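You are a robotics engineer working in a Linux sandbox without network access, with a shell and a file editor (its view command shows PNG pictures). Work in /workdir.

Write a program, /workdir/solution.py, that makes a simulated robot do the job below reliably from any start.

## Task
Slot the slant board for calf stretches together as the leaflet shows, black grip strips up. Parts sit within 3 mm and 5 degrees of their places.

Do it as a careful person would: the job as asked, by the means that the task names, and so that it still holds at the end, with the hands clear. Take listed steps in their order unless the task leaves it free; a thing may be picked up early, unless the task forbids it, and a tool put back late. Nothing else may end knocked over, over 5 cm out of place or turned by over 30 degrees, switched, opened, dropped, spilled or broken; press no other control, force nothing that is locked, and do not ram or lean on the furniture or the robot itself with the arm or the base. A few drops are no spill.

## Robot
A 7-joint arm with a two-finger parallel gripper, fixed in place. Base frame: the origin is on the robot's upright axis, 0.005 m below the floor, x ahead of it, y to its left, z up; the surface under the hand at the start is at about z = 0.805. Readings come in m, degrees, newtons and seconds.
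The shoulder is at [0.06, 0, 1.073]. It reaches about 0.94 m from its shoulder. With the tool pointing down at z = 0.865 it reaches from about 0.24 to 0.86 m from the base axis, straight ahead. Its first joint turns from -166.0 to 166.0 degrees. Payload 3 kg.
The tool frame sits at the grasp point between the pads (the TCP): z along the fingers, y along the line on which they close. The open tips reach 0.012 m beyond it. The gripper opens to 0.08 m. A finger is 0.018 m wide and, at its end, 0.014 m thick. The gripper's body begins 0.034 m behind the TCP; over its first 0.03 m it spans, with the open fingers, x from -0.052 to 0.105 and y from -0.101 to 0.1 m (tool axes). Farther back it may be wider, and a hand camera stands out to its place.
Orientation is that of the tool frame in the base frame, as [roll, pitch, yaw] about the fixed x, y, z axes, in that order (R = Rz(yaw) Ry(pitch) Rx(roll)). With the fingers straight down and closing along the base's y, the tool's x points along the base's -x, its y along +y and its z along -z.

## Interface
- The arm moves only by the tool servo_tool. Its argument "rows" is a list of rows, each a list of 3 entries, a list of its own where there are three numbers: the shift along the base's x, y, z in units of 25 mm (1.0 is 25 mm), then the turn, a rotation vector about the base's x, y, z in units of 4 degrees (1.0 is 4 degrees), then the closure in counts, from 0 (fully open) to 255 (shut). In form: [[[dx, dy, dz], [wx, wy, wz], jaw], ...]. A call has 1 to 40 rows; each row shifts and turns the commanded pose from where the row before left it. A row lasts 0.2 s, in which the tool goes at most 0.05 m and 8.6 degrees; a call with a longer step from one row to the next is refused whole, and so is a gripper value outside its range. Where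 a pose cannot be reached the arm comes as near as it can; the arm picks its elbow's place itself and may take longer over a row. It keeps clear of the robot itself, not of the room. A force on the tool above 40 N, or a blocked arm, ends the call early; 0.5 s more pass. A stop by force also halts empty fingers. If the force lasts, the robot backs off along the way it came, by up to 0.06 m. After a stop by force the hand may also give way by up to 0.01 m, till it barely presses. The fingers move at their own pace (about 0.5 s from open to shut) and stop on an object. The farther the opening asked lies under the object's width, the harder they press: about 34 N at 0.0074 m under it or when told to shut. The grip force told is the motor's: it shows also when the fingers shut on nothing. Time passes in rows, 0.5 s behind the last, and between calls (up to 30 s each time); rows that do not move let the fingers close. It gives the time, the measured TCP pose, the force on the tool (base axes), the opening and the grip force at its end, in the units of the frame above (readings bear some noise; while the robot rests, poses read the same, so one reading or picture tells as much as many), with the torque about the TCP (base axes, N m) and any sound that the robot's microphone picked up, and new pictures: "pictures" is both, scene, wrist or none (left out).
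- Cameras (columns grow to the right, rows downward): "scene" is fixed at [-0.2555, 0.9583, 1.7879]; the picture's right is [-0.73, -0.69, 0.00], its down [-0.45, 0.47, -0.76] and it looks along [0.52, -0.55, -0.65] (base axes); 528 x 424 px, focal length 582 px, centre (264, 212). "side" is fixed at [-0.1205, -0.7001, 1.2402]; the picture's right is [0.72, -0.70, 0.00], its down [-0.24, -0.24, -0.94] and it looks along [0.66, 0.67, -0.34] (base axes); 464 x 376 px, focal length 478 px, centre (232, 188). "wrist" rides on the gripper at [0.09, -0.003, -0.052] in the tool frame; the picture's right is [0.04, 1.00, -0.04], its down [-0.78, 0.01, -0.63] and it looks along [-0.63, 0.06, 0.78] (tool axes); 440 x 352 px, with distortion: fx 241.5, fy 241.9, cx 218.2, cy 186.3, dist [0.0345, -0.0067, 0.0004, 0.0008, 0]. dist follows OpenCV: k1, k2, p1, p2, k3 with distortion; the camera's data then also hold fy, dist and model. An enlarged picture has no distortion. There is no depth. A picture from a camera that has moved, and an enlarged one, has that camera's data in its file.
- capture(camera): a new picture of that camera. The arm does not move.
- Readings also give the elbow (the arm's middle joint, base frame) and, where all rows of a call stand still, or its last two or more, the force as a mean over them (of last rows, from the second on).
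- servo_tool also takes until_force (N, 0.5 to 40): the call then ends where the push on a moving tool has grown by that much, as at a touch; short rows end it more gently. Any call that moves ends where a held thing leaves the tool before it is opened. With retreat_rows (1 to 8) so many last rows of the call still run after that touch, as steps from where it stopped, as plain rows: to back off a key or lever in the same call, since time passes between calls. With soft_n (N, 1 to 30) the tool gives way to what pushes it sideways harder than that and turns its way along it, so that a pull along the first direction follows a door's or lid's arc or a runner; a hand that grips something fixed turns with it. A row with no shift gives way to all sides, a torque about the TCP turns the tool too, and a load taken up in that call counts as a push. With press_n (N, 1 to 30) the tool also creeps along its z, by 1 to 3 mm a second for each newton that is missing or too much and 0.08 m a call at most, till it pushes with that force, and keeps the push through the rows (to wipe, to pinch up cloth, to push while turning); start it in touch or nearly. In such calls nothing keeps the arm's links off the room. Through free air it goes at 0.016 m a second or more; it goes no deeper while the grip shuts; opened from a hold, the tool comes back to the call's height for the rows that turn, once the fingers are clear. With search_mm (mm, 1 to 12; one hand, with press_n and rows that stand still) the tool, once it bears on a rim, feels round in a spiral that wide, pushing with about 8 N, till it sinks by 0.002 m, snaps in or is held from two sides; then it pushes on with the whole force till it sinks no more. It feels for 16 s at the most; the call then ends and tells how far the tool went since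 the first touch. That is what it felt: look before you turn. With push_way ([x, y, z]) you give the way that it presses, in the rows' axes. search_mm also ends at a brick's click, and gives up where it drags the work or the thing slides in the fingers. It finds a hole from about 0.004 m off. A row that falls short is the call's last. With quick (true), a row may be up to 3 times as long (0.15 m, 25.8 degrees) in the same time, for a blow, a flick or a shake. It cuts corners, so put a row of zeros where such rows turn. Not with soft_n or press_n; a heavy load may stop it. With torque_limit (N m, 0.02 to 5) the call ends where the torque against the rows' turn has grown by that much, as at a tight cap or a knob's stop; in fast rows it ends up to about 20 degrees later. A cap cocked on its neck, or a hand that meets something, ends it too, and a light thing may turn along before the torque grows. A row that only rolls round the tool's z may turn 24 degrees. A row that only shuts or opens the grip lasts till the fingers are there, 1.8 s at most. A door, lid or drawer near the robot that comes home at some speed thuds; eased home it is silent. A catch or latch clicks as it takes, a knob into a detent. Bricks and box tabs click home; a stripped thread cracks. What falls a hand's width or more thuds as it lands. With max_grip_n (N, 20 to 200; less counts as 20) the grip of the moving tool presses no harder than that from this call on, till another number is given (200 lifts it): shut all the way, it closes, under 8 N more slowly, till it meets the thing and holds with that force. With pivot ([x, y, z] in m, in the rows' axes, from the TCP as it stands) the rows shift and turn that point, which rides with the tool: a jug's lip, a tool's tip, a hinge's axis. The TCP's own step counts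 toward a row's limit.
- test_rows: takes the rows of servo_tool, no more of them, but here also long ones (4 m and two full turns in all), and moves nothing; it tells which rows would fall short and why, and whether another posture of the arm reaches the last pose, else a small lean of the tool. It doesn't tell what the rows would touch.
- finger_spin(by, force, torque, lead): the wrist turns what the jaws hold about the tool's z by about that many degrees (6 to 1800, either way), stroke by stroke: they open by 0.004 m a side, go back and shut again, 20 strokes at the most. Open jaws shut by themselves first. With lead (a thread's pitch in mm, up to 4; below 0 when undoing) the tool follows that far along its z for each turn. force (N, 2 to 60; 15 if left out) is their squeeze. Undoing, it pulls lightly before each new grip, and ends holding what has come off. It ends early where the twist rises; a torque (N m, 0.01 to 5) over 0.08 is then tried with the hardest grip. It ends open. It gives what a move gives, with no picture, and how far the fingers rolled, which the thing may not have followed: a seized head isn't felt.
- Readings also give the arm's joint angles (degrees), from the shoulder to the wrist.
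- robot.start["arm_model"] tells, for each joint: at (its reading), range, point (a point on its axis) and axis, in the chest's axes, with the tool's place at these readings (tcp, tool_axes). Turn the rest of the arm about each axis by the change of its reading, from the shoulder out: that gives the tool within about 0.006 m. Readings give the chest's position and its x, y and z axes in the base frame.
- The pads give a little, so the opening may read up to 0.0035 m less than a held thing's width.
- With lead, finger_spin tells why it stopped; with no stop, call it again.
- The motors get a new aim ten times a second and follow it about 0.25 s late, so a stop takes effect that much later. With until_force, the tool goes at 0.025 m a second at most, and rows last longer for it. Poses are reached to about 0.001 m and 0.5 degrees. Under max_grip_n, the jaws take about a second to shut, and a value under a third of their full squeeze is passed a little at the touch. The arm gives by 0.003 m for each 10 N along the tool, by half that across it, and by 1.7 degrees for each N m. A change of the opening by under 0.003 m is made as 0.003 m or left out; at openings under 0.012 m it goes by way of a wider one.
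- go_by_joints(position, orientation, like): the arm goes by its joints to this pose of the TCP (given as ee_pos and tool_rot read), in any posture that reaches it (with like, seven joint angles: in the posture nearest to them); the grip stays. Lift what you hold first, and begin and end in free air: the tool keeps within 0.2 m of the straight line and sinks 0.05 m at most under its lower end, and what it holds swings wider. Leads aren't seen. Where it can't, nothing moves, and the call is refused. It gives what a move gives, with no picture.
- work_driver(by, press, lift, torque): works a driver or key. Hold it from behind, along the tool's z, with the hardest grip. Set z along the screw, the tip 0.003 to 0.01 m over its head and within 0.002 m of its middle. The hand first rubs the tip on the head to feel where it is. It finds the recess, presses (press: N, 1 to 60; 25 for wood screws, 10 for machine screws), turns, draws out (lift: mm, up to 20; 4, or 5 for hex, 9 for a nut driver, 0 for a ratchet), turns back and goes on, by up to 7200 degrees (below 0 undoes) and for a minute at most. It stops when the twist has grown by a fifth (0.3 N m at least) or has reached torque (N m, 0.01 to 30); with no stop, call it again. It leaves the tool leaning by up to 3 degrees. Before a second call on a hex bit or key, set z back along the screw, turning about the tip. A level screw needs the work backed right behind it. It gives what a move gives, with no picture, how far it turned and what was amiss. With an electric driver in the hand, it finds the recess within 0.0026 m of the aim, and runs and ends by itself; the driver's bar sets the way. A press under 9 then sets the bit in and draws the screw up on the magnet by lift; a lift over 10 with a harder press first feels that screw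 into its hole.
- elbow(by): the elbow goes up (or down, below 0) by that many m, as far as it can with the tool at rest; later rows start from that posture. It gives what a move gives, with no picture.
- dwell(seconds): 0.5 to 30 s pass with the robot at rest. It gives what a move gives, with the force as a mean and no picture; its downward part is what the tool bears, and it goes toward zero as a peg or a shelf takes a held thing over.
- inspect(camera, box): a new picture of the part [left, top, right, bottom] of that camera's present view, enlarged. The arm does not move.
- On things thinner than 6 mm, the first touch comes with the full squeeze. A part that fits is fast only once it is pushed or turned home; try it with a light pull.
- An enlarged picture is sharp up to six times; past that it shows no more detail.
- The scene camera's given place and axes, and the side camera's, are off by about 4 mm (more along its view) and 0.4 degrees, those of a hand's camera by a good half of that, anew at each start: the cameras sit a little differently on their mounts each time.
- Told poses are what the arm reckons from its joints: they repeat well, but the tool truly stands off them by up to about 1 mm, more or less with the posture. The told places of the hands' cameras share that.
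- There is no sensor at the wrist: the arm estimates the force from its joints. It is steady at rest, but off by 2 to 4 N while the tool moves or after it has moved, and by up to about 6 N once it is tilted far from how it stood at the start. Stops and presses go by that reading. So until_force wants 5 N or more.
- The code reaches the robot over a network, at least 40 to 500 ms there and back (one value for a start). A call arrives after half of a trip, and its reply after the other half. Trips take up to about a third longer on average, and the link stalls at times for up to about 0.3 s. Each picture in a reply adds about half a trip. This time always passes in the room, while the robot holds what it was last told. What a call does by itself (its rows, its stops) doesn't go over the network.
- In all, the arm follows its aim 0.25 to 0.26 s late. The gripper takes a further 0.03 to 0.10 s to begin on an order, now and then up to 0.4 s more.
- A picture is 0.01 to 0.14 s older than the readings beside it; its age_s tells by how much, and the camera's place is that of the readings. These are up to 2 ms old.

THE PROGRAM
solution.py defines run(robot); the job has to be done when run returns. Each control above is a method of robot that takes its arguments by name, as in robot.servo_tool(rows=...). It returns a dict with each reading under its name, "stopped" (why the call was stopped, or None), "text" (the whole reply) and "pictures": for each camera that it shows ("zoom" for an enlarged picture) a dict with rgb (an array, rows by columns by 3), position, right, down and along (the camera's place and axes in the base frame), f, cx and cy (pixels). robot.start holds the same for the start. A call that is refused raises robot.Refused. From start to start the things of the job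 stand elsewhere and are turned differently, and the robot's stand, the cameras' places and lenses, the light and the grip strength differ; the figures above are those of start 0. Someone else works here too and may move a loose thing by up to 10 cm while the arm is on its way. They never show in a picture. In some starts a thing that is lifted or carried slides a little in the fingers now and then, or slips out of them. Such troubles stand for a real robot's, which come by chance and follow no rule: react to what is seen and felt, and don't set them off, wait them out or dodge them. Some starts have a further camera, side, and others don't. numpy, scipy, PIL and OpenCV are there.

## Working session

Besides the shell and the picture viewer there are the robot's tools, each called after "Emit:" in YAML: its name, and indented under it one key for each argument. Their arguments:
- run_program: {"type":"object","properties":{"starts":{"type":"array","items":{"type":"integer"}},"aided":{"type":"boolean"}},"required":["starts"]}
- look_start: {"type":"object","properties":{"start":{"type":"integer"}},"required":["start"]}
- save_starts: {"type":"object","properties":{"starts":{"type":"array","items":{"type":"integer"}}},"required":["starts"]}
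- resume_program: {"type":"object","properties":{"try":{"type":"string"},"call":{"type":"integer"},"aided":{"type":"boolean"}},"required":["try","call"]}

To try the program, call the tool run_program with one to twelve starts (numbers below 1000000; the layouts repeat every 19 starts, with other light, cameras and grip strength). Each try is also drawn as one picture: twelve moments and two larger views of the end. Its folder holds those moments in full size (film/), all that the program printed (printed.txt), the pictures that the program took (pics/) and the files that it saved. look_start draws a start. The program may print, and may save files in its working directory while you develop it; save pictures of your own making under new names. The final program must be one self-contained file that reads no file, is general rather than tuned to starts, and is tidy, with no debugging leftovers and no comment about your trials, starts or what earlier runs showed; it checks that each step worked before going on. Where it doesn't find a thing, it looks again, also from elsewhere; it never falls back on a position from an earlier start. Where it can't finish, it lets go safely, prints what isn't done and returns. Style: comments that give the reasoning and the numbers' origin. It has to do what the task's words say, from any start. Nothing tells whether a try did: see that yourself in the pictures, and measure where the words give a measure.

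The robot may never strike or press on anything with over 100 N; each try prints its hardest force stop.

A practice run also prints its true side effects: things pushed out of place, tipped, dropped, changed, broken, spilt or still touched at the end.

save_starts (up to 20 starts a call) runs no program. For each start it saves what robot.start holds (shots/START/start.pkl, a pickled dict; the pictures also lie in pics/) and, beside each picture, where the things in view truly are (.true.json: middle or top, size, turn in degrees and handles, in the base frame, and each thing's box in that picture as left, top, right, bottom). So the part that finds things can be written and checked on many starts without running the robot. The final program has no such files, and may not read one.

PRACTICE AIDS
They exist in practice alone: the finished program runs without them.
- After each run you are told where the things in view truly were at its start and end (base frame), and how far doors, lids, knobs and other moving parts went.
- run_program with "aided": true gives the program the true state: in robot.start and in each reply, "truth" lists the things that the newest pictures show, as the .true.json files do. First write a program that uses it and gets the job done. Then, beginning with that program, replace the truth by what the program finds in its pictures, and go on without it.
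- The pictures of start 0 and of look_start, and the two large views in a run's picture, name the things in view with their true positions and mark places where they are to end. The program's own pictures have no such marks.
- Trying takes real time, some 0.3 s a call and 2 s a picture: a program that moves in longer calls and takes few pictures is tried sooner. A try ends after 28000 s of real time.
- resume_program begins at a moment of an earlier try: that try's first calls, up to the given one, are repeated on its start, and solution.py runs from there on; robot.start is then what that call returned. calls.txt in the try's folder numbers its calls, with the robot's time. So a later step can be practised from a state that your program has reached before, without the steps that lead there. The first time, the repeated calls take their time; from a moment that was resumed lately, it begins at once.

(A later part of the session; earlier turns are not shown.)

```bash
cd /workdir && cat src/10_geom.py src/20_parts.py
```

```text
import collections
import functools
import itertools

import cv2
import numpy as np
from scipy.spatial import ConvexHull
from scipy.spatial.transform import Rotation

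# --------------------------------------------------------------------------------------
# Poses: 4 x 4 matrices. The whole program reckons in millimetres and degrees.
# --------------------------------------------------------------------------------------

X, Y, Z = np.eye(3)
inv = np.linalg.inv
norm = np.linalg.norm


def pose(axes=np.eye(3), place=(0, 0, 0)):
    result = np.eye(4)
    result[:3, :3], result[:3, 3] = axes, place
    return result


def shift(x=0.0, y=0.0, z=0.0):
    return pose(place=(x, y, z))


def turn(vector):
    """Rotation by a rotation vector."""
    return pose(cv2.Rodrigues(np.radians(np.asarray(vector, float)))[0])


def twist(six):
    """Pose from a shift and a rotation vector."""
    return shift(*six[:3]) @ turn(six[3:])


def untwist(frame):
    return np.r_[frame[:3, 3], Rotation.from_matrix(frame[:3, :3]).as_rotvec(degrees=True)]


def carry(frame, points):
    """Points given in a frame, in that frame's parent."""
    return np.asarray(points, float) @ frame[:3, :3].T + frame[:3, 3]


def unit(vectors):
    return vectors / np.maximum(norm(vectors, axis=-1, keepdims=True), 1e-9)


def dot(a, b):
    return (a * b).sum(-1)


def bearing(vector):
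    return np.degrees(np.arctan2(vector[1], vector[0]))


def wrap(angle):
    return (angle + 180) % 360 - 180


def apart(a, b):
    """Distance and angle between two poses."""
    six = untwist(inv(a) @ b)
    return norm(six[:3]), norm(six[3:])


def lean(frame):
    """Angle between a frame's z and the upright."""
    return np.degrees(np.arccos(np.clip(frame[2, 2], -1, 1)))


# --------------------------------------------------------------------------------------
# The kit. Sizes are nominal (measured in calibrated pictures); all parts share one scale,
# which is measured on the plate. In a part's frame x is its length, y the way that the
# jaws close on it, and z up.
# --------------------------------------------------------------------------------------

PLATE = (145.0, 85.0, 20.0)     # half length, half width, thickness
BOARD = 6.0                     # half thickness of ribs and wedges
CUT = 6.5                       # half width of every slot and notch
TAB = 12.0                      # depth of a rib's tab
GAUGE = 55.0                    # notches and holes lie this far from a part's middle
BEVEL = 0.4                     # radius of the parts' edges
# Rib: place of its slot on the plate, half length of the tab, height, depth of notches.
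RIBS = {"tall rib": (85.0, 36.0, 85.0, 42.5), "low rib": (-50.0, 22.0, 46.0, 23.0)}
WEDGE_HALF, WEDGE_LOW, SLOPE = 130.0, 33.7, 20.0
WEDGE_NOTCHES = ((-50.0, 23.0), (85.0, 43.0))       # place and height
PEGS = (16.0, 56.0, 106.0, 156.0, 206.0, 256.0)     # along the slope, from its low end
PEG_RADIUS, PEG_LENGTH, HOLE_RADIUS = 3.95, 12.0, 4.7
BARS = {"heel bar": (80.0, 13.0, 34.0), "slat": (80.0, 18.0, 16.0)}   # like PLATE
STRIP = (44.0, 11.0)            # half length and half width of a slat's grip strip
FELT = 8.0                      # thickness of the felt boards that parts are laid out on


def on_slope(along):
    """Frame on a wedge's sloping edge: x uphill, z along the pegs."""
    return shift(-WEDGE_HALF, 0, WEDGE_LOW) @ turn(-SLOPE * Y) @ shift(along)


def slope_height(x):
    return WEDGE_LOW + (x + WEDGE_HALF) * np.tan(np.radians(SLOPE))


def rectangle(u0, u1, v0, v1):
    return [(u0, v0), (u1, v0), (u1, v1), (u0, v1)]


def box(xs, ys, zs):
    return np.array(list(itertools.product(xs, ys, zs)), float)


def hull(corners):
    """Planes (outward normal, offset) that bound a convex solid."""
    return np.unique(ConvexHull(corners).equations.round(6), axis=0)


def crossings(points, ways, planes, skin=0.0):
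    """Where lines enter and leave a convex solid. Those that miss it leave before they enter."""
    outside = points @ planes[:, :3].T + planes[:, 3] + skin
    rate = ways @ planes[:, :3].T
    rate[abs(rate) < 1e-9] = 1e-9
    crossing = -outside / rate
    return np.where(rate < 0, crossing, -np.inf).max(-1), np.where(rate > 0, crossing, np.inf).min(-1)


def passage(points, way, solids):
    """Where lines first enter and last leave the solids; far out of bounds if they don't."""
    enter, leave = np.swapaxes([crossings(points, way, planes) for planes in solids], 0, 1)
    return np.where(enter < leave, enter, 1e3).min(0), np.where(enter < leave, leave, -1e3).max(0)


def hidden(points, eye, solids, skin=0.35):
    """Which points have one of the convex solids between them and the eye.

    The solids are shrunk by a skin, so that they don't hide their own near side."""
    result = np.zeros(len(points), bool)
    for planes in solids:
        enter, leave = crossings(points, eye - points, planes, skin)
        result |= enter.clip(0) < leave.clip(max=1)
    return result


def depth_in(points, solids):
    """How deep each point lies in the solids (below 0: at least that far outside)."""
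    return np.max([-(points @ p[:, :3].T + p[:, 3]).max(-1) for p in solids], axis=0)


# Kinds of edge. Any straight line in the room passes for a lengthwise edge; a part is told
# by its short and round ones. Creases (between two faces that both show) may be faint.
LONG, SHORT, ROUND, CREASE = range(4)
WALNUT, PALE, TEAL, BLACK = range(4)


class Shape:
    """What a camera can see of a part: points on its edges and on its coloured faces."""

    SPACING = 2.5

    def __init__(self):
        # An edge point is a row: place, tangent, the normals of its two faces, the way to
        # its darker side if that is known, the signed radius if it is a peg's outline, and
        # its kind.
        self.edges = np.zeros((0, 17))
        self.patches = np.zeros((0, 6))     # place and normal
        self.colours = np.zeros(0, int)
        self.solids, self.pegs, self.lines = [], [], []
        self.corners = np.zeros((0, 3))

    def line(self, start, end, face_a, face_b, dark=0 * Z, radius=0.0):
        start, end = np.array(start, float), np.array(end, float)
        length = norm(end - start)
        # Corners blur into the next edge, so the points keep 1.5 mm from them.
        along = np.linspace(1.5, length - 1.5, max(int(length / self.SPACING), 3))
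        kind = ROUND if radius else LONG if abs(end - start)[0] > 30 else SHORT
        if length > 40:
            self.lines.append((start, end, np.add(face_a, face_b)))
        rest = np.r_[unit(end - start), face_a, face_b, dark, radius, kind]
        points = start + along[:, None] * unit(end - start)
        self.edges = np.r_[self.edges, np.c_[points, np.tile(rest, (len(along), 1))]]

    def outline(self, profile, half):
        """Edges of a board cut to an anticlockwise profile in x and z."""
        points = np.array([(x, 0, z) for x, z in profile], float)
        ends = np.roll(points, -1, axis=0)
        normals = np.cross(unit(ends - points), -Y)
        for i, (point, end) in enumerate(zip(points, ends)):
            self.line(point - half * Y, point + half * Y, normals[i], normals[i - 1])
            for side in (-Y, Y):
                self.line(point + half * side, end + half * side, normals[i], side)

    def block(self, profile, half):
        corners = np.array([(x, y, z) for x, z in profile for y in (-half, half)], float)
        self.solids.append(hull(corners))
        self.corners = np.r_[self.corners, corners]

    def dark_rectangle(self, x, half_x, half_y):
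        corners = [(u, v, 0) for u, v in rectangle(x - half_x, x + half_x, -half_y, half_y)]
        for start, end in zip(corners, corners[1:] + corners[:1]):
            self.line(start, end, Z, Z, np.cross(Z, unit(np.subtract(end, start))))

    def hole(self, x, z, face):
        angles = np.arange(20) * np.pi / 10
        out = np.c_[np.cos(angles), np.sin(angles), 0 * angles]
        rim = np.c_[(x, 0, z) + HOLE_RADIUS * out, np.cross(Z, out),
                    np.tile(np.r_[face, face], (20, 1)), -out,
                    np.tile([0, ROUND], (20, 1))]
        self.edges = np.r_[self.edges, rim]

    def paint(self, colour, normal, points):
        rows = np.c_[points, np.tile(normal, (len(points), 1))]
        self.patches = np.r_[self.patches, rows]
        self.colours = np.r_[self.colours, [colour] * len(points)]

    def edges_from(self, eye):
        """The edge points that show from the eye, their tangents, dark sides and kinds."""
        points, tangents, face_a, face_b, dark, radius, kind = np.split(
            self.edges, (3, 6, 9, 12, 15, 16), axis=1)
        sight = unit(eye - points)
        across = unit(np.cross(tangents, sight))
        facing_a, facing_b, ridge = dot(face_a, sight), dot(face_b, sight), face_a + face_b
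        rim = facing_a * facing_b < 0
        crease = ~rim & (dot(face_a, face_b) < 0.9)
        outward = across * np.sign(dot(across, ridge))[:, None]
        points = points + across * radius
        # A crease next to a face seen edge-on can't be told from that face's outline.
        shows = rim | (radius[:, 0] != 0) | (np.minimum(facing_a, facing_b) > 0.22)
        shows &= abs(dot(tangents, sight)) < 0.93
        shows[shows] = ~hidden(points[shows], eye, self.solids)
        points = points + BEVEL * (rim[:, None] * (outward - ridge)
                                   - 0.3 * crease[:, None] * ridge)
        kind = np.where(crease, CREASE, kind[:, 0])
        return points[shows], tangents[shows], dark[shows], kind[shows]


def plate_shape():
    """Origin in the middle of the top; x leads away from the teal stripe."""
    length, width, thickness = PLATE
    shape = Shape()
    shape.outline(rectangle(-length, length, -thickness, 0), width)
    shape.block(rectangle(-length, length, -thickness, 0), width)
    # Its foot melts into its shadow; of the long top edges every third point is enough.
    shape.edges = shape.edges[shape.edges[:, 2] > -thickness][::3]
    for x, tab, _, _ in RIBS.values():
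        shape.dark_rectangle(x, CUT, tab + 0.5)
    shape.line((-134.3, -width, 0), (-134.3, width, 0), Z, Z)
    shape.paint(TEAL, Z, box([-139.5], np.linspace(-75, 75, 12), [0]))
    shape.paint(WALNUT, Z, box([-120, -80, -20, 45, 110, 135], [-75, 0, 75], [0]))
    return shape


def rib_shape(name):
    """Origin in the middle of the shoulders, which come to rest on the plate."""
    _, tab, top, depth = RIBS[name]
    end, inner, outer, floor = 77.0, GAUGE - CUT, GAUGE + CUT, top - depth
    half = [(tab, -TAB), (tab, 0), (end, 0), (end, top), (outer, top), (outer, floor),
            (inner, floor), (inner, top)]
    shape = Shape()
    shape.outline(half + [(-x, z) for x, z in half[::-1]], BOARD)
    for limits in ((-end, end, 0, floor), (-inner, inner, 0, top), (outer, end, 0, top),
                   (-end, -outer, 0, top), (-tab, tab, -TAB, floor)):
        shape.block(rectangle(*limits), BOARD)
    xs = [-70, -40, -20, 0, 20, 40, 70]
    shape.paint(WALNUT, Z, box(xs, [0], [top]))
    for side in (-1, 1):
        shape.paint(WALNUT, side * Y, box(xs, [side * BOARD], [10, top - 8]))
    return shape


def wedge_shape():
    """Origin in the middle of the foot; x leads to the high end."""
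    end = WEDGE_HALF
    (low_x, low_z), (high_x, high_z) = WEDGE_NOTCHES
    profile = [(-end, 0)]
    for x, z in WEDGE_NOTCHES:
        profile += [(x - CUT, 0), (x - CUT, z), (x + CUT, z), (x + CUT, 0)]
    shape = Shape()
    shape.outline(profile + [(end, 0), (end, slope_height(end)), (-end, WEDGE_LOW)], BOARD)
    for x0, x1, z in ((-end, low_x - CUT, 0), (low_x + CUT, high_x - CUT, 0),
                      (high_x + CUT, end, 0), (-end, 0, low_z), (0, end, high_z)):
        shape.block([(x0, z), (x1, z), (x1, slope_height(x1)), (x0, slope_height(x0))], BOARD)
    for along in PEGS:
        # The last 2 mm of a peg are tapered.
        foot, neck, tip = carry(on_slope(along), box([0], [0], [0, 10, PEG_LENGTH]))
        shape.corners = np.r_[shape.corners, [tip]]
        sides = [-PEG_RADIUS, PEG_RADIUS]
        shape.pegs.append(hull(carry(on_slope(along), box(sides, sides, [0, PEG_LENGTH]))))
        for side in (-1, 1):
            shape.line(foot, neck, 0 * Z, 0 * Z, radius=side * PEG_RADIUS)
    xs = np.array([-120, -95, -70, -25, 5, 35, 60, 105, 122])
    shape.paint(PALE, on_slope(0)[:3, 2], np.c_[xs, 0 * xs, slope_height(xs)])
    for side in (-1, 1):
        for zs in (0 * xs + 10, slope_height(xs) - 10):
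            shape.paint(PALE, side * Y, np.c_[xs, 0 * xs + side * BOARD, zs])
    return shape


def bar_shape(name):
    """Origin in the middle of the top."""
    length, width, height = BARS[name]
    shape = Shape()
    shape.outline(rectangle(-length, length, -height, 0), width)
    shape.block(rectangle(-length, length, -height, 0), width)
    for x in (-GAUGE, GAUGE):
        shape.hole(x, 0, Z)
        shape.hole(x, -height, -Z)
    colour = PALE if name == "slat" else TEAL
    xs, ys = [-72, -40, -20, 0, 20, 40, 72], [-width / 2, width / 2]
    if name == "slat":
        shape.dark_rectangle(0, *STRIP)
        shape.paint(BLACK, Z, box([-36, -18, 0, 18, 36], [-5, 5], [0]))
        shape.paint(PALE, Z, box([-72, -64, 64, 72], ys, [0]))
        shape.paint(PALE, Z, box([-30, 0, 30], [-14.5, 14.5], [0]))
    else:
        shape.paint(colour, Z, box(xs, ys, [0]))
    shape.paint(colour, -Z, box(xs, ys, [-height]))
    for side in (-1, 1):
        shape.paint(colour, side * Y, box(xs, [side * width], [-height / 2]))
    return shape


SHAPES = {"plate": plate_shape(), "wedge": wedge_shape(),
          **{name: rib_shape(name) for name in RIBS},
          **{name: bar_shape(name) for name in BARS}}

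# The hand, in the tool's frame. A finger is 14.5 thick over its last 18 mm, then it flares.
TIP, FINGER, FINGER_HALF_WIDTH, FULLY_OPEN = 12.0, 14.5, 9.0, 80.0
FINGERTIP = box([-FINGER_HALF_WIDTH, FINGER_HALF_WIDTH], [0], [TIP])
# The camera on its stalk, with the 6 mm by which it may sit off on its bracket.
CAMERA_BLOCK = np.r_[box([64, 120], [-26, 26], [-87, -37]), box([28], [0], [-92])]


def hand_blocks(opening):
    """Corners of the convex blocks that make up body, wrist, the box on the hand's back and
    the fingers."""
    blocks = [np.r_[box([-21, 21], [-102, 102], [-34]), box([-32, 32], [-103, 103], [-85, -105])],
              box([-55, 55], [-55, 55], [-260, -105]), box([-54, -20], [-46, 46], [-70, -41])]
    for side in (-1, 1):
        pad, xs = opening / 2, [-FINGER_HALF_WIDTH, FINGER_HALF_WIDTH]
        tip_ys = [side * pad, side * (pad + FINGER)]
        blocks.append(box(xs, tip_ys, [TIP - 19, TIP]))
        blocks.append(np.r_[box(xs, tip_ys, [TIP - 19]),
                            box([-11, 11], [side * (pad + 10), side * (pad + 27)], [-36, -24])])
    return blocks


def skin_points(corners, spacing):
    """Points all over a convex block."""
    points = []
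    for triangle in corners[ConvexHull(corners).simplices]:
        steps = np.linspace(0, 1, int(norm(triangle - np.roll(triangle, 1, 0), axis=1).max() / spacing) + 2)
        shares = box(steps, steps, [0])[:, :2]
        points.append(triangle[0] + shares[shares.sum(1) < 1.001] @ (triangle[1:] - triangle[0]))
    points = np.concatenate(points)
    return np.r_[corners, points[np.unique(points // spacing, axis=0, return_index=True)[1]]]


@functools.lru_cache(maxsize=None)
def hand_points(opening):
    """Points all over the hand and its camera; close together on the fingers."""
    return np.concatenate([skin_points(block, np.interp(block[:, 2].max(), (-105, -40, -7), (20, 8, 4.5)))
                           for block in hand_blocks(opening) + [CAMERA_BLOCK]])
```

```bash
cd /workdir && cat src/30_vision.py
```

```text
# --------------------------------------------------------------------------------------
# Seeing: a coarse search by edges and colours, then a fit of the model's edges.
# --------------------------------------------------------------------------------------

class Part:
    """A part of the kit. Its pose is in the base frame or, while held, in the tool's."""

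    def __init__(self, name, frame, scale, held=False):
        self.name, self.pose, self.scale, self.held = name, frame, scale, held
        self.shape = SHAPES[name]
        self.score = 0.0
        self.place = None           # its pose on the plate, once that is settled
        self.set_aside = False      # whether the robot has put it where it lies

    def at(self, frame, held=False):
        return Part(self.name, frame, self.scale, held)

    def stretched(self, tool=None):
        """The pose with the scale in it: from nominal sizes to the base frame."""
        frame = tool @ self.pose if self.held else self.pose
        return frame @ np.diag([self.scale] * 3 + [1])

    def solids(self, tool=None, pegs=False):
        back = inv(self.stretched(tool)) * self.scale
        return [planes @ back for planes in self.shape.solids + pegs * self.shape.pegs]

    def outline(self, count=60):
        return carry(self.stretched(), np.r_[thinned(self.shape.edges, count)[:, :3], self.shape.corners])

    def corners(self, tool=None):
        return carry(self.stretched(tool), self.shape.corners)

    def middle(self):
        corners = self.shape.corners
        return carry(self.stretched(), (corners.min(0) + corners.max(0)) / 2)


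def joined(parts):
    """The parts as one, in the frame of the first."""
    whole = parts[0].at(parts[0].pose)
    whole.shape = shape = Shape()
    for part in parts:
        frame, rows = inv(whole.stretched()) @ part.stretched(), part.shape.edges
        vectors = (rows[:, 3:15].reshape(-1, 3) @ frame[:3, :3].T).reshape(-1, 12)
        shape.edges = np.r_[shape.edges, np.c_[carry(frame, rows[:, :3]), vectors, rows[:, 15:]]]
        shape.solids += [planes @ inv(frame) for planes in part.shape.solids]
    return whole


def ramp(values, zero, one):
    return np.clip((values - zero) / (one - zero), 0, 1)


def thinned(rows, count):
    return rows[np.linspace(0, len(rows) - 1, count).round().astype(int)]


def sample(image, pixels, how=cv2.INTER_LINEAR):
    """The image at an array of (column, row), of any shape."""
    flat = pixels.reshape(len(pixels), -1, 2).astype(np.float32)
    values = cv2.remap(image, flat, None, how, borderMode=cv2.BORDER_REPLICATE)
    return values.reshape(pixels.shape[:-1] + image.shape[2:])


class Camera:
    """A camera's lens, how it sits off its told pose, and the mean grey of its pictures."""

    def __init__(self, name="wrist", picture=None):
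        self.name = name
        self.lens = picture and {key: value for key, value in picture.items() if key != "rgb"}
        self.size = picture and np.array(picture["rgb"].shape[1::-1])
        self.error = np.eye(4)
        self.grey = 128.0

    def crop(self, points):
        """The box of pixels that frames the points, given in the camera's frame."""
        lens, size = self.lens, self.size
        ratio = np.clip(points[:, :2] / np.maximum(points[:, 2:], 1), -1.3, 1.3)
        bulge = 1 + lens.get("dist", [0])[0] * dot(ratio, ratio)[:, None]
        pixels = ratio * bulge * lens["f"] + (lens["cx"], lens["cy"])
        low, high = np.clip([pixels.min(0) - 8, pixels.max(0) + 8], 0, size)
        half = size * np.clip(((high - low) / size).max(), 0.2, 1) / 2
        middle = np.clip((low + high) / 2, half, size - half)
        return [int(value) for value in (*(middle - half), *(middle + half))]


def camera_pose(picture):
    axes = np.c_[picture["right"], picture["down"], picture["along"]]
    return pose(Rotation.from_matrix(axes).as_matrix(), 1000 * np.array(picture["position"]))


class View:
    """An enlarged (so undistorted) picture, with the hand's state when it was taken."""

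    DIRECTIONS = 8
    # Brightness and two colour differences. Colour counts more, as shadows have none.
    OPPONENT = np.array([[1 / 3, 1 / 3, 1 / 3], [0.9, -0.9, 0], [0.4, 0.4, -0.8]], np.float32)

    def __init__(self, picture, camera, tool, robot_blocks, distance=470.0):
        self.camera, self.tool, self.distance = camera, tool, distance
        self.told = camera_pose(picture)
        self.focal = picture["f"]
        self.centre = np.array([picture["cx"], picture["cy"]]) - 0.5
        self.rgb = cv2.GaussianBlur(np.asarray(picture["rgb"], np.float32), (0, 0), 0.6)
        self.size = np.array(self.rgb.shape[1::-1])
        self.hand = [hull(block) for block in robot_blocks]
        self.maps, self.segments = {}, None

    @property
    def pose(self):
        return self.told @ self.camera.error

    @property
    def eye(self):
        return self.pose[:3, 3]

    def project(self, points):
        local = carry(inv(self.pose), points)
        return local[..., :2] / np.maximum(local[..., 2:], 1) * self.focal + self.centre

    def rays(self, pixels):
        flat = (pixels - self.centre) / self.focal
        return unit(np.concatenate([flat, 1 + 0 * flat[..., :1]], -1) @ self.pose[:3, :3].T)

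    def meet(self, rays, height):
        return self.eye + rays * (height - self.eye[2]) / rays[..., 2:]

    def frames(self, pixels, margin=3):
        return ((pixels > margin) & (pixels < self.size - 1 - margin)).all(-1)

    def shows(self, points, others=()):
        """Which points are in the picture, behind neither the hand nor the other parts."""
        result = self.frames(self.project(points))
        result[result] = ~hidden(points[result], self.eye, self.hand, skin=-2.5)
        solids = [planes for other in others for planes in other.solids(self.tool)]
        result[result] = ~hidden(points[result], self.eye, solids, skin=-0.3)
        return result

    def edge_points(self, part, others=()):
        """Shape.edges_from for this picture; the points are still in the part's frame."""
        frame = part.stretched(self.tool)
        rows = part.shape.edges_from(carry(inv(frame), self.eye))
        shows = self.shows(carry(frame, rows[0]), [o for o in others if o is not part])
        return [row[shows] for row in rows]

    def colours(self, rgb):
        """How well pixels go with each of the kit's four colours, from 0 to 1.

        The bounds are wide, for the light, the camera and the wood all vary."""
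        red, green, blue = np.moveaxis(np.log(rgb + 8), -1, 0)
        bright = (red + green + blue) / 3 - np.log(self.camera.grey)
        walnut = ramp(red - green, 0.06, 0.16) * ramp(bright, 0.1, -0.2)
        pale = ramp(bright, -0.6, -0.25) * ramp(red - blue, 0.05, 0.25)
        teal = ramp(green - red, 0.05, 0.25) * ramp(abs(green - blue), 0.45, 0.25)
        black = ramp(bright, -0.05, -0.35) * ramp(abs(red - blue), 0.7, 0.45)
        return np.array([walnut * ramp(red - blue, 0.25, 0.42), pale, teal, black])

    def look_up(self, x, y, layers, cell):
        """Read coarse maps of the picture, whose pixels are `cell` mm wide at its subject,
        along the rays (x, y, 1). The first layers tell how near an edge of each direction
        is, the next ones the colours. Also returns where the picture is clear."""
        shrink = max(round(cell * self.focal / self.distance), 1)
        if shrink not in self.maps:
            rgb = cv2.resize(self.rgb, None, fx=1 / shrink, fy=1 / shrink, interpolation=cv2.INTER_AREA)
            tone = np.log(rgb + 15) @ self.OPPONENT.T
            by_x, by_y = cv2.Sobel(tone, -1, 1, 0) / 4, cv2.Sobel(tone, -1, 0, 1) / 4
            cosine, sine = dot(by_x, by_x) - dot(by_y, by_y), 2 * dot(by_x, by_y)
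            power = np.hypot(cosine, sine)
            # Wood grain gives steps of up to 10 %, which count half.
            strength, normal = power / (power + 0.1 ** 2), np.arctan2(sine, cosine) / 2
            edges = [strength * np.sin(normal - k * np.pi / self.DIRECTIONS) ** 8
                     for k in range(self.DIRECTIONS)]
            edges = [cv2.GaussianBlur(cv2.dilate(edge, None), (0, 0), 0.8) for edge in edges]
            clear = np.pad(np.ones(np.subtract(power.shape, 2), np.uint8), 1)
            self.maps[shrink] = np.r_[edges, self.colours(rgb)].astype(np.float32) * clear, clear
        maps, clear = self.maps[shrink]
        column, row = (np.clip((ray * self.focal + centre + 0.5) / shrink, 0, size - 1).astype(np.int32)
                       for ray, centre, size in zip((x, y), self.centre.tolist(), clear.shape[::-1]))
        index = row * clear.shape[1] + column
        return maps.take(index + layers * clear.size), clear.take(index)

    def direction(self, x, y):
        """The layer for edges that run along (x, y)."""
        return np.rint(np.arctan2(y, x) * (self.DIRECTIONS / np.pi)).astype(np.int32) % self.DIRECTIONS


def likeness(part, frames, views):
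    """How well the views go with the part in each of many poses, roughly, from 0 to 1."""
    if len(frames) > 5000:
        return np.concatenate([likeness(part, some, views) for some in np.array_split(frames, 2)])
    # The plate is sought before its size is known, so on coarser maps.
    shape, cell = part.shape, 4.0 if part.name == "plate" else 2.0
    rows = np.concatenate([thinned(shape.edges[shape.edges[:, -1] == kind], 28)
                           for kind in (LONG, SHORT)]).astype(np.float32)
    points, tangents, face_a, face_b = np.split(rows[:, :12], 4, axis=1)
    patches, normals = np.split(shape.patches.astype(np.float32), 2, axis=1)
    # Half a view with nothing in it is counted in, so that more views make a pose likelier.
    total, seen = np.zeros(len(frames)), 0.5
    for view in views if len(frames) else ():
        local = (inv(view.pose) @ (view.tool if part.held else np.eye(4)) @ frames).astype(np.float32)
        axes, places = local[:, :3, :3], local[:, :3, 3:] / np.float32(part.scale)
        eyes = -(axes * places).sum(1)

        def turned(vectors):
            return (axes.reshape(-1, 3) @ vectors.T).reshape(len(frames), 3, -1)

        def rays(points):
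            x, y, z = np.moveaxis(turned(points) + places, 1, 0)
            return x / np.maximum(z, 1), y / np.maximum(z, 1)

        x, y = rays(points)
        along = turned(tangents)
        layers = view.direction(along[:, 0] - x * along[:, 2], along[:, 1] - y * along[:, 2])
        near, clear = view.look_up(x, y, layers, cell)
        shows = clear & ((eyes @ face_a.T > dot(points, face_a)) | (eyes @ face_b.T > dot(points, face_b)))
        sums, counts = (values.reshape(len(frames), 2, -1).sum(2) for values in (near * shows, shows))
        score, share = np.sqrt((sums / (counts + 1)).prod(1)), clear.mean(1) ** 2
        agree, clear = view.look_up(*rays(patches), View.DIRECTIONS + shape.colours, cell)
        shows = clear & (eyes @ normals.T - dot(patches, normals) > 0.25 * view.distance)
        for colour in set(shape.colours):
            some = shows & (shape.colours == colour)
            score *= ((agree * some).sum(1) + 1) / (some.sum(1) + 1)
        total, seen = total + share * score, seen + share
    return total / seen


class Match:
    """Edges of the picture that lie within `reach` pixels of a part's edge points."""

    def __init__(self, view, part, others, reach_mm, least_reach=2.0):
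        self.view, self.part = view, part
        points, tangents, dark, self.kinds = view.edge_points(part, others)
        self.points = points
        if not len(points):
            return
        frame = part.stretched(view.tool)
        places = carry(frame, points)
        pixels = view.project(places)
        along = unit(view.project(carry(frame, points + 0.1 * tangents)) - pixels)
        self.normals = normals = along[:, ::-1] * (1, -1)
        darker = np.sign(dot(view.project(carry(frame, points + 0.1 * dark)) - pixels, normals))
        self.per_mm = view.focal / norm(places - view.eye, axis=1)
        reach = np.clip(reach_mm * self.per_mm, least_reach, 40)[:, None]
        self.reach = reach[:, 0]
        steps = np.arange(-np.ceil(reach.max()) - 1, np.ceil(reach.max()) + 1.1, 0.5)
        # Three parallel cuts across each edge point, averaged against the grain.
        cuts = (pixels[:, None, None] + steps[:, None, None] * normals[:, None, None]
                + np.array([[-1.5], [0], [1.5]]) * along[:, None, None])
        profile = sample(view.rgb, cuts, cv2.INTER_CUBIC).mean(2) @ View.OPPONENT.T
        change = profile[:, 2:] - profile[:, :-2]
        size = norm(change, axis=2)
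        before, here, after = size[:, :-2], size[:, 1:-1], size[:, 2:]
        contrast = here / (profile[:, 2:-2, 0] + 40)
        peak = (here >= before) & (here > after) & (abs(steps[2:-2]) <= reach)
        peak &= change[:, 1:-1, 0] * darker[:, None] <= 0
        merit = peak * contrast ** 0.7 * np.exp(-(steps[2:-2] / reach) ** 2)
        best = np.arange(len(points)), merit.argmax(1)
        curve = np.minimum(before[best] - 2 * here[best] + after[best], -1e-6)
        self.offsets = steps[2:-2][best[1]] + np.clip(
            0.25 * (before[best] - after[best]) / curve, -0.5, 0.5)
        self.pixels = pixels + self.offsets[:, None] * normals
        # Below 1 % a pixel an edge is lost in the camera's grain.
        self.weights = peak[best] * ramp(contrast[best], 0.008, 0.05)

    def errors(self):
        """Distances to the matched edges in pixels, and how they change with the part's
        pose, the camera's pose and the scale."""
        view, part = self.view, self.part
        to_camera = inv(view.pose) @ part.stretched(view.tool)
        local = carry(to_camera, self.points)
        ratio = local[:, :2] / local[:, 2:]
        errors = dot(ratio * view.focal + view.centre - self.pixels, self.normals)
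        slope = np.c_[self.normals, -dot(ratio, self.normals)] * view.focal / local[:, 2:]
        own = slope @ to_camera[:3, :3] / part.scale
        by_part = np.c_[own, np.radians(np.cross(self.points * part.scale, own))]
        by_camera = -np.c_[slope, np.radians(np.cross(local, slope))]
        return errors, by_part, by_camera, dot(own, self.points)


def fit(parts, views, slack, others=(), reaches=(4, 2.5, 1.5, 1, 0.6), camera_slack=None,
        scale_slack=1e-6):
    """Move the parts until their edges lie on those in the pictures.

    slack says how far each part may be from its pose, along and about its own axes. With
    camera_slack, the camera of the last view is corrected too; with scale_slack, the scale."""
    count, camera = len(parts), views[-1].camera
    firsts = [part.pose for part in parts]
    first_error, first_scale = camera.error, parts[0].scale
    stiffness = 1 / np.r_[np.broadcast_to(slack, (count, 6)).ravel(),
                          camera_slack or [1e-4] * 6, scale_slack] ** 2
    everything = list(parts) + [other for other in others if other not in parts]
    for reach in reaches:
        matches = [(k, Match(view, part, everything, reach))
                   for k, part in enumerate(parts) for view in views]
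        for _ in range(4):
            gone = [untwist(inv(first) @ part.pose) for first, part in zip(firsts, parts)]
            gone += [untwist(inv(first_error) @ camera.error), [parts[0].scale - first_scale]]
            curvature, gradient = np.diag(stiffness), stiffness * np.concatenate(gone)
            for k, match in matches:
                if len(match.points):
                    errors, by_part, by_camera, by_scale = match.errors()
                    slopes = np.c_[by_part, by_camera * (match.view.camera is camera), by_scale]
                    # Cauchy weights: a point that has caught a foreign edge counts little.
                    weights = match.weights / (1 + (4 * errors / match.reach) ** 2)
                    # However sharp the picture, the model is no better than some 0.3 mm,
                    # and some ten neighbouring points share their error.
                    weights = 0.1 * weights / (0.5 ** 2 + (0.3 * match.per_mm) ** 2)
                    columns = np.r_[6 * k:6 * k + 6, 6 * count:6 * count + 7]
                    curvature[np.ix_(columns, columns)] += slopes.T * weights @ slopes
                    gradient[columns] += slopes.T @ (weights * errors)
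            step = -np.linalg.solve(curvature, gradient)
            for k, part in enumerate(parts):
                part.pose = part.pose @ twist(step[6 * k:6 * k + 6])
                part.scale += step[-1]
            if camera_slack:
                camera.error = camera.error @ twist(step[-7:-1])


def judge(part, views, others=()):
    """How well the pictures bear out the part's pose, from 0 to 1: by the shares of each
    kind of edge point that have an edge within 0.5 mm (or a pixel)."""
    hits = {LONG: [], SHORT: [], ROUND: []}
    for view in views:
        match = Match(view, part, others, 2, least_reach=3.5)
        if len(match.points):
            near = abs(match.offsets) < np.maximum(0.5 * match.per_mm, 0.8)
            for kind in hits:
                hits[kind] += list((near * ramp(match.weights, 0, 0.5))[match.kinds == kind])
    # A handful of points could match anything, so each kind starts with a few misses.
    shares = [sum(some) / (len(some) + 3) for some in hits.values() if len(some) > 5]
    return np.prod(shares) ** (1 / len(shares)) if shares else 0.0


def clash(part, others):
    """Whether the part takes up the same room as one of the others."""
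    for other in others:
        for a, b in ((part, other), (other, part)):
            points, normals = np.split(a.shape.patches, 2, axis=1)
            if (depth_in(carry(a.stretched(), points - 4 * normals), b.solids()) > -2).mean() > 0.1:
                return True
    return False



def lies_over(part, other):
    """Whether some of the part is straight above the other, by more than a graze."""
    enter, _ = passage(part.outline(200), -Z, other.solids())
    return part is not other and ((enter > -3) & (enter < 300)).sum() > 10
```

```bash
cd /workdir && cat src/35_find.py src/40_arm.py
```

```text
# --------------------------------------------------------------------------------------
# Finding: each straight line in a picture may be an edge of the part that is sought.
# --------------------------------------------------------------------------------------

# Scores of judge(): a true pose gets 0.6 to 0.95, an empty place about 0.2.
SURE, SEEN, GONE = 0.7, 0.5, 0.38
# Scores of find(), which count colours too: look-alikes in the room stay below CLEAR.
CLEAR, LIKELY = 0.57, 0.48
NO_POSES = np.zeros((0, 4, 4))


def segments(view, table):
    """The rays to both ends of each straight line that is over 30 mm long on the table."""
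    if view.segments is None:
        red, green, blue = np.moveaxis(16 * np.sqrt(view.rgb), -1, 0)
        found = [cv2.createLineSegmentDetector(0, 0.8, 0.6, 1.0).detect(tone.astype(np.uint8))[0]
                 for tone in ((red + green + blue) / 3, np.clip(128 + red - blue, 0, 255))]
        pixels = np.concatenate([np.zeros((0, 1, 4))] + [f for f in found if f is not None])
        rays = view.rays(pixels.reshape(-1, 2, 2))
        rays = rays[rays[..., 2].max(1) < -0.5]
        spots = view.meet(rays, table)
        view.segments = rays[norm(spots[:, 1] - spots[:, 0], axis=1) > 30]
    return view.segments


def resting_poses(part, view, table):
    """The poses that come of sliding and turning the part where it rests, until one of its
    edges covers a line in the picture."""
    rays, frames = segments(view, table), [NO_POSES]
    normals = unit(np.cross(rays[:, 0], rays[:, 1]))
    for start, end, ridge in part.shape.lines:
        start, end = carry(part.stretched(), [start, end])
        way, length = unit(end - start), norm(end - start)
        if part.pose[2, :3] @ ridge < 0.5:
            continue
        # The edge has to lie in the plane of the two rays, which it does at two headings.
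        spread = np.arccos(np.clip(-normals[:, 2] * way[2] / norm(normals[:, :2], axis=1)
                                   / norm(way[:2]), -1, 1))
        for side, along in itertools.product((-1, 1), np.arange(12, length - 10, 4)):
            angles = bearing(normals.T) - bearing(way) + side * np.degrees(spread)
            axes = Rotation.from_rotvec(np.outer(angles, Z), degrees=True).as_matrix()
            point = start + along * way
            spots = view.meet(rays, point[2])
            moves = np.tile(np.eye(4), (len(rays), 1, 1))
            moves[:, :3, :3], moves[:, :3, 3] = axes, spots.mean(1) - axes @ point
            fits = 0.4 * norm(spots[:, 1] - spots[:, 0], axis=1) < min(along, length - along)
            frames.append(moves[fits] @ part.pose)
    return np.concatenate(frames)


def middles_of(part, frames):
    return (frames @ np.r_[part.at(np.eye(4)).middle(), 1])[:, :3]


def best(part, frames, views, count):
    return frames[np.argsort(-likeness(part, frames, views))[:count]]


def polish(part, frames, views, slack):
    """The likeliest of the poses, after they have been jiggled by less and less."""
    dice = np.random.default_rng(0)
    middle = shift(*part.at(np.eye(4)).middle())
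    for share, count in ((1, 8), (0.7, 6), (0.5, 4), (0.3, 2)):
        steps = np.r_[[np.zeros(6)], dice.normal(size=(40, 6)) * slack * share]
        jiggles = np.array([middle @ twist(step) @ inv(middle) for step in steps])
        frames = (best(part, frames, views, count)[:, None] @ jiggles).reshape(-1, 4, 4)
    return part.at(best(part, frames, views, 1)[0], part.held)


def resting(part, up, height):
    """The part on a level surface, with its middle over the origin and the given axis up."""
    stance = turn(180 * X if up[2] < 0 else 90 * np.cross(up, Z))
    x, y, _ = part.at(stance).middle()
    return part.at(shift(-x, -y, height - part.at(stance).corners()[:, 2].min()) @ stance)


def at_rest(part, ups, views, table):
    """Rough poses of a part that rests level, with one of the given axes up, on the table
    or on something as thick as the plate."""
    rough = [NO_POSES]
    for up, view in itertools.product(ups, views):
        if len(segments(view, table)):
            frames = resting_poses(resting(part, up, table + FELT), view, table)
            frames = best(part, frames, [view], 800)
            # One picture can't tell the height, so the others get a choice along its rays.
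            sight = middles_of(part, frames) - view.eye
            for rise in range(-16, 17, 8):
                rough.append(frames.copy())
                rough[-1][:, :3, 3] += rise * sight / sight[:, 2:]
    return np.concatenate(rough)


def line_in_room(rays, view, views, table):
    """The ends of a line of the picture, at the heights where the other views see it too."""
    heights = table + np.arange(-3.0, 200, 3)
    ends = view.meet(rays[:, None], heights[:, None])
    # Every pair of heights that is no steeper than 50 degrees.
    first, last = np.nonzero(abs(heights[:, None] - heights) < 1.2 * norm(ends[0, 0] - ends[1, 0]))
    support = np.zeros(len(first))
    for other in views:
        local = carry(inv(other.pose), ends).astype(np.float32)
        a, b = local[..., :2] / np.maximum(local[..., 2:], 1)
        along = b[last] - a[first]
        x, y = (a[first] + along * np.linspace(0.05, 0.95, 6, dtype=np.float32)[:, None, None]).T
        support += other.look_up(x, y, other.direction(*along.T)[:, None], 0)[0].mean(1)
    return np.array([ends[0, first[support.argmax()]], ends[1, last[support.argmax()]]])


def lines_in_room(part, view, views, table, known):
    """The 30 boldest lines of the picture that may be edges of the part: they have its colour
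    on one side, and lie neither on the desk nor on a known part."""
    rays, lines = segments(view, table), []
    if not len(rays):
        return lines
    helpers = sorted(views, key=lambda other: norm(other.eye - view.eye))[1:5]
    starts, ends = np.swapaxes(view.project(view.eye + 100 * rays), 0, 1)
    pixels, side = np.linspace(starts, ends, 10), 2.5 * unit(ends - starts)[:, ::-1] * (1, -1)
    left, right = (sample(view.rgb, pixels + way).mean(0) for way in (side, -side))
    colour = np.maximum(view.colours(left), view.colours(right))[part.shape.colours[-1]]
    for k in np.argsort(-colour * norm(np.log((left + 15) / (right + 15)), axis=1) * norm(ends - starts, axis=1))[:120]:
        points = np.linspace(*line_in_room(rays[k], view, helpers, table), 5)
        if points[:, 2].max() > table + 9 and all(depth_in(points, other.solids()).min() < -5 for other in known):
            lines.append(points[[0, -1]])
    return lines[:30]


def leaning(part, views, table, known):
    """Rough poses of a part that lies any way at all: rolled about each line in the room."""
    rolls = np.array([turn(angle * X) for angle in range(0, 360, 15 if part.name in BARS else 5)])
    rolls = np.r_[rolls, turn(180 * Y) @ rolls]
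    edges = [(part.scale * norm(end - start),
              inv(pose(np.c_[unit(end - start), unit(ridge), unit(np.cross(end - start, ridge))],
                       part.scale * (start + end) / 2)))
             for start, end, ridge in part.shape.lines if start[1] > 0 or part.name == "wedge"]
    rough = [NO_POSES]
    for view in views:
        for start, end in lines_in_room(part, view, views, table, known):
            way, level = unit(end - start), unit(np.cross(Z, end - start))
            line = pose(np.c_[way, level, np.cross(way, level)], (start + end) / 2) @ rolls
            line, frames = line[line[:, :3, 1] @ unit(view.eye - start) > -0.6], [NO_POSES]
            for length, back in edges:
                play = (length - norm(end - start) + 8) * (norm(end - start) > length / 3)
                frames += [line @ (shift(slide) @ back) for slide in np.arange(3 - play / 2, play / 2, 6)]
            frames = np.concatenate(frames)
            lowest = (frames[:, 2, :3] @ part.shape.corners.T).min(1) * part.scale + frames[:, 2, 3]
            rough.append(best(part, frames[lowest > table - 12], [view], 200))
    return np.concatenate(rough)


def find(part, rough, views, known, wanted=1):
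    """Up to `wanted` such parts near the rough poses, besides the known ones; surest first."""
    middles = middles_of(part, rough)
    scores, found, chosen = likeness(part, rough, views), [], []
    for other in known:
        scores[depth_in(middles, other.solids()) > -4] = 0
    for rank in range(30 * wanted):
        if scores.max(initial=0) < (0.12 if len(chosen) < wanted else 0.55 * chosen[-1].score):
            break
        k = scores.argmax()
        alike = (norm(middles - middles[k], axis=1) < 14) & (abs(rough[:, :, 0] @ rough[k, :, 0]) > 0.99)
        alike &= rough[:, :, 2] @ rough[k, :, 2] > 0.9
        first = scores[k]
        scores[alike] = 0
        near = sorted(views, key=lambda view: norm(view.eye - middles[k]))
        near = [view for view in near if view.shows(part.at(rough[k]).corners()).mean() > 0.6][:5]
        if len(near) > 1:
            guess = polish(part, rough[alike], near, [2, 2, 3, 2, 2, 1.5])
            guess.rough, guess.rank = first, rank
            fit([guess], near, [5, 5, 5, 2, 2, 3], known, scale_slack=1e-6 if known else 0.05)
            guess.score = np.sqrt(judge(guess, near, known) * likeness(guess, guess.pose[None], views)[0])
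            found.append(guess)
        chosen = []
        for guess in sorted(found, key=lambda guess: -guess.score):
            if guess.score > LIKELY and len(chosen) < wanted and not clash(guess, known + chosen):
                chosen.append(guess)
    return chosen


class Desk:
    """A map of where the desk is bare: there it has the colour that prevails round the
    plate, and its grain lies on the same spot from one viewpoint as from the next."""

    CELL, HALF = 2.0, 900.0

    def __init__(self, views, plate, table):
        self.origin, self.stale = plate.pose[:2, 3] - self.HALF, False
        steps = np.arange(0, 2 * self.HALF, self.CELL)
        xs, ys = np.meshgrid(self.origin[0] + steps, self.origin[1] + steps, indexing="ij")
        places = np.dstack([xs, ys, 0 * xs + table])
        plans, seen = [], []
        for view in views:
            pixels = view.project(places)
            plans.append(np.log(sample(view.rgb, pixels) + 8) @ View.OPPONENT.T)
            seen.append(view.shows(places.reshape(-1, 3)).reshape(xs.shape))
        ring = abs(depth_in(places + 5 * Z, plate.solids()) + 25) < 15
        colour = np.median(np.concatenate([plan[ring & mask] for plan, mask in zip(plans, seen)]), 0)
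        odd = [norm((cv2.blur(plan, (3, 3)) - colour) / (0.6, 0.11, 0.16), axis=2) > 1 for plan in plans]
        grains = [plan[..., 0] - cv2.GaussianBlur(plan[..., 0], (0, 0), 2) for plan in plans]
        grains = [grain / np.sqrt(cv2.blur(grain ** 2, (9, 9)) + 1e-6) for grain in grains]
        agree, pairs = 0.0, 0.1
        for a, b, mask_a, mask_b in zip(grains, grains[1:], seen, seen[1:]):
            # The arm's told poses may be a cell out against each other.
            fits = [cv2.blur(a * np.roll(b, step, (0, 1)), (19, 19))
                    for step in itertools.product((-1, 0, 1), repeat=2)]
            agree, pairs = agree + np.max(fits, 0) * (mask_a & mask_b), pairs + (mask_a & mask_b)
        # Small gaps in the agreement are just places where the grain is faint.
        level = cv2.morphologyEx(np.uint8(agree / pairs > 0.3), cv2.MORPH_CLOSE, np.ones((13, 13)))
        bare = (level > 0) & (np.sum(np.logical_and(odd, seen), 0) < 0.4 * np.sum(seen, 0))
        # How far it is from each cell to the nearest thing or edge.
        self.room = self.CELL * cv2.distanceTransform(bare.astype(np.uint8), cv2.DIST_L2, 3)
        # What is not bare, but has bare desk round it, is a thing of unknown height.
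        top = np.zeros(bare.shape, np.uint8)
        if self.room.max() > 10:
            cv2.fillConvexPoly(top, cv2.convexHull(np.argwhere(self.room.T > 10).astype(np.int32)), 1)
        self.clutter = top & ~bare
        self.spots = places[::10, ::10][self.room[::10, ::10] > 20]

    def below(self, points, values):
        cells = np.clip((points[..., :2] - self.origin) / self.CELL, 0, len(values) - 1).astype(int)
        return values[cells[..., 0], cells[..., 1]]

# --------------------------------------------------------------------------------------
# The arm and its camera.
# --------------------------------------------------------------------------------------

class Trouble(Exception):
    """A step did not work."""


DOWN = turn(180 * Y)    # fingers down, the camera looking along +x


def tool_axes(heading, pitch=0.0):
    """The camera looks towards the heading; pitch turns it further down."""
    return turn(heading * Z) @ turn(pitch * Y) @ DOWN


def tilt_of(tool):
    return 180 - lean(tool)


def between(a, b, share):
    return a @ twist(untwist(inv(a) @ b) * share)


class Arm:
    def __init__(self, robot):
        self.robot = robot
        self.take(robot.start)
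        # Rows count from the commanded pose, which the sticky joints miss by some 0.5 mm.
        self.aim = self.pose
        self.jaw = self.counts(self.opening)
        model = robot.start["arm_model"]
        self.shoulder = 1000 * (np.array(robot.start["chest position"]) + model["point"][0])
        pictures = robot.start["pictures"]
        self.mount = inv(self.pose) @ camera_pose(pictures["wrist"])
        self.camera = Camera("wrist", pictures["wrist"])

    def take(self, reply):
        self.reply = reply
        self.pose = pose(Rotation.from_euler("xyz", reply["tool_rot"], degrees=True).as_matrix(),
                         1000 * np.array(reply["ee_pos"]))
        self.opening = 1000 * reply["gripper_width"]
        self.force = np.array(reply["wrist_force"])

    @staticmethod
    def counts(opening):
        return int(np.clip(round(255 * (1 - opening / FULLY_OPEN)), 0, 255))

    def send(self, frames, **options):
        """One row for each pose. Returns why the arm stopped early, or None."""
        for first in range(0, len(frames), 40):
            path = [self.aim] + frames[first:first + 40]
            rows = [[((b - a)[:3, 3] / 25).tolist(), (untwist(b @ inv(a))[3:] / 4).tolist(), self.jaw]
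                    for a, b in zip(path, path[1:])]
            self.take(self.robot.servo_tool(rows=rows, **options))
            if self.reply["stopped"]:
                self.aim = self.pose
                if "left the tool" in self.reply["stopped"]:
                    raise Trouble("the part has slipped out of the fingers")
                return self.reply["stopped"]
            self.aim = path[-1]
        return None

    def move(self, goal, speed=150.0, **options):
        """Straight to the goal, at so many mm a second."""
        distance, angle = apart(self.aim, goal)
        count = int(max(distance / (0.2 * speed), angle / min(speed / 10, 8))) + 1
        return self.send([between(self.aim, goal, (k + 1) / count) for k in range(count)],
                         **options)

    def nudge(self, step, speed=25.0, **options):
        return self.move(shift(*step) @ self.aim, speed, **options)

    def set_jaws(self, opening, **options):
        self.jaw = self.counts(opening)
        self.send([self.aim] * 2, **options)

    def polar(self, frame):
        """A tool pose as bearing from the shoulder, reach, height, turn of the hand against
        that bearing, and tilt. The wrist turns from -119 to 209 degrees in these terms."""
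        out = frame[:3, 3] - self.shoulder
        tilt = np.cross(-Z, frame[:3, 2])
        tilt = unit(tilt) * np.degrees(np.arccos(np.clip(-frame[2, 2], -1, 1)))
        heading = bearing(-(turn(-tilt) @ frame)[:3, 0])
        azimuth = bearing(out)
        return np.r_[azimuth, norm(out[:2]), frame[2, 3], wrap(heading - azimuth - 45) + 45,
                     carry(turn(-azimuth * Z), tilt)]

    def from_polar(self, polar):
        azimuth, reach, height, hand = polar[:4]
        return (shift(*self.shoulder[:2]) @ turn(azimuth * Z) @ shift(reach, 0, height)
                @ turn(polar[4:]) @ tool_axes(hand))

    def spare_reach(self, frame):
        """How much farther the arm could stretch. Its last bend lies 207 mm behind the
        TCP, and the links from there to the shoulder add up to 807 mm."""
        wrist = carry(frame, -207 * Z) - self.shoulder
        along = wrist @ frame[:3, 2]
        return 719 - np.hypot(np.sqrt(wrist @ wrist - along ** 2) - 88, along)

    def wrist(self, frame):
        """With the elbow up: the wrist's place, its bend, and the hand's turn on it.

        Upper arm and forearm span 327 and 393 mm; the forearm's axis dips 12 degrees more."""
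        fingers, last = frame[:3, 2], carry(frame, -207 * Z) - self.shoulder
        forearm = unit(last) - 0.5 * Z
        for _ in range(4):
            link = unit(forearm - (forearm @ fingers) * fingers)
            wrist = last - 88 * link
            cosine = (wrist @ wrist + 393 ** 2 - 327 ** 2) / (2 * 393 * norm(wrist))
            dip = np.degrees(np.arccos(min(cosine, 1))) + 12
            forearm = carry(turn(dip * unit(np.cross(Z, wrist))), unit(wrist))
        return wrist, np.degrees(np.arccos(forearm @ fingers)), wrap(bearing(-link @ frame[:3, :3]) - 45) + 45

    def reaches(self, frame):
        """Whether the pose keeps clear of the joints' limits and of a straight wrist. The
        more the hand is tilted, the more depends on the elbow, so the wider the margins."""
        margin = max(tilt_of(frame) - 25, 0) / 2
        if self.spare_reach(frame) < 4 + 2 * margin or not -125 < self.polar(frame)[3] < 200:
            return False
        _, bend, hand = self.wrist(frame)
        return bend > 12 + margin and margin - 116 < hand < 200 - margin

    def raise_elbow(self):
        """The elbow drifts sideways as the arm works; on top it is clear of the desk."""
        elbow = 1000 * np.array(self.reply["elbow"]) - self.shoulder
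        if abs(elbow @ unit(np.cross(Z, self.wrist(self.pose)[0]))) > 80:
            self.take(self.robot.elbow(by=0.2))
            self.aim = self.pose

    def drawn_in(self, frame, spare=15.0):
        """The pose, moved towards the robot as far as it takes to be in easy reach."""
        polar = self.polar(frame)
        while self.spare_reach(self.from_polar(polar)) < spare:
            polar[1] -= 2
        return self.from_polar(polar)

    def travel(self, goal, height):
        """Round the robot to the goal, crossing over at no less than the height."""
        start, end = self.polar(self.aim), self.polar(goal)
        stations = [start]
        for polar in (start, end):
            raised = shift(z=max(height - polar[2], 0)) @ self.from_polar(polar)
            stations.append(self.polar(self.drawn_in(raised)))
        stations = np.array(stations + [end])
        # Rows of at most 42 mm and 7.5 degrees, the first and last ones shorter.
        legs = np.diff(stations, axis=0)
        lengths = norm(np.c_[np.radians(legs[:, 0]) * stations[:, 1].max(), legs[:, 1:3]], axis=1)
        angles = abs(legs[:, 0] + legs[:, 3]) + norm(legs[:, 4:], axis=1) + abs(legs[:, 0]) / 2
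        marks = np.r_[0, np.cumsum(np.maximum(lengths / 42, angles / 7.5) + 1e-6)]
        steps = np.r_[0.3, 0.6, np.ones(int(marks[-1])), 0.6, 0.3]
        moments = np.cumsum(steps) / steps.sum() * marks[-1]
        path = np.transpose([np.interp(moments, marks, column) for column in stations.T])
        stopped = self.send([self.from_polar(polar) for polar in path])
        if stopped:
            raise Trouble(f"the arm stopped on its way ({stopped})")
        # With no load on the tool, a lasting gap between aim and pose is an error in the aim.
        self.aim = between(self.aim, self.pose, 0.25)
        self.raise_elbow()

    def viewpoint(self, point, distance, heading, pitch):
        """A tool pose that has the point in the middle of the camera's clear field, which
        lies 28 degrees off the fingers."""
        axes = tool_axes(heading, pitch)
        ahead = self.mount[:3, 3] + carry(turn(-28 * Y), distance * Z)
        return self.leant_in(shift(*(point - carry(axes, ahead))) @ axes, point)

    def leant_in(self, frame, point, spare=20.0):
        """The pose, swung about the point towards the robot until it is in easy reach."""
        swing = turn(unit(np.cross(point - self.shoulder, Z)))
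        for _ in range(45):
            if self.spare_reach(frame) < spare:
                frame = shift(*point) @ swing @ shift(*-point) @ frame
        return self.drawn_in(frame)

    def look(self, points, camera=None):
        """A picture enlarged to frame the points, from a fixed camera or else the hand's."""
        blocks = [carry(self.pose, block) for block in hand_blocks(self.opening)]
        if camera:
            blocks.append(carry(self.pose, CAMERA_BLOCK))
            place = camera_pose(camera.lens) @ camera.error
            cube = box([-1, 1], [-1, 1], [-1, 1])
            joints = self.shoulder, 1000 * np.array(self.reply["elbow"]), carry(self.pose, -230 * Z)
            blocks += [np.r_[a + 65 * cube, b + 65 * cube] for a, b in zip(joints, joints[1:])]
        else:
            camera, place = self.camera, self.pose @ self.mount
        reply = self.robot.inspect(camera=camera.name, box=camera.crop(carry(inv(place), points)))
        return View(reply["pictures"]["zoom"], camera, self.pose, blocks,
                    norm(points.mean(0) - place[:3, 3]))

    def settle(self, goal, points, axis):
        """Nudge the tool until the points (in its frame) are within 0.8 mm of where the goal
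        has them, seen along the axis. The joints stick and jump, so it gets no better."""
        for _ in range(2):
            misses = carry(goal, points) - carry(self.pose, points)
            misses -= np.outer(misses @ axis, axis)
            if norm(misses, axis=1).max() < 0.8:
                return
            spin = untwist(goal @ inv(self.pose))[3:] @ axis
            middle = carry(self.pose, points).mean(0)
            self.send([shift(*(middle + 0.4 * misses.mean(0))) @ turn(0.4 * spin * axis)
                       @ shift(*-middle) @ self.aim])

    def stir(self, way, advance, radius):
        """Advance while circling three times, out to the radius and back to the middle."""
        side = unit(np.cross(way, self.aim[:3, 0]))
        rows = np.arange(1, 27)
        radii = np.interp(rows, [1, 24, 26], [0.45 * radius, radius, 0])
        depths = np.interp(rows, [0, 2, 20], [0, 0.4 * advance, advance])
        return self.send([shift(*(carry(turn(45 * row * way), size * side) + depth * way)) @ self.aim
                          for row, size, depth in zip(rows, radii, depths)])
```

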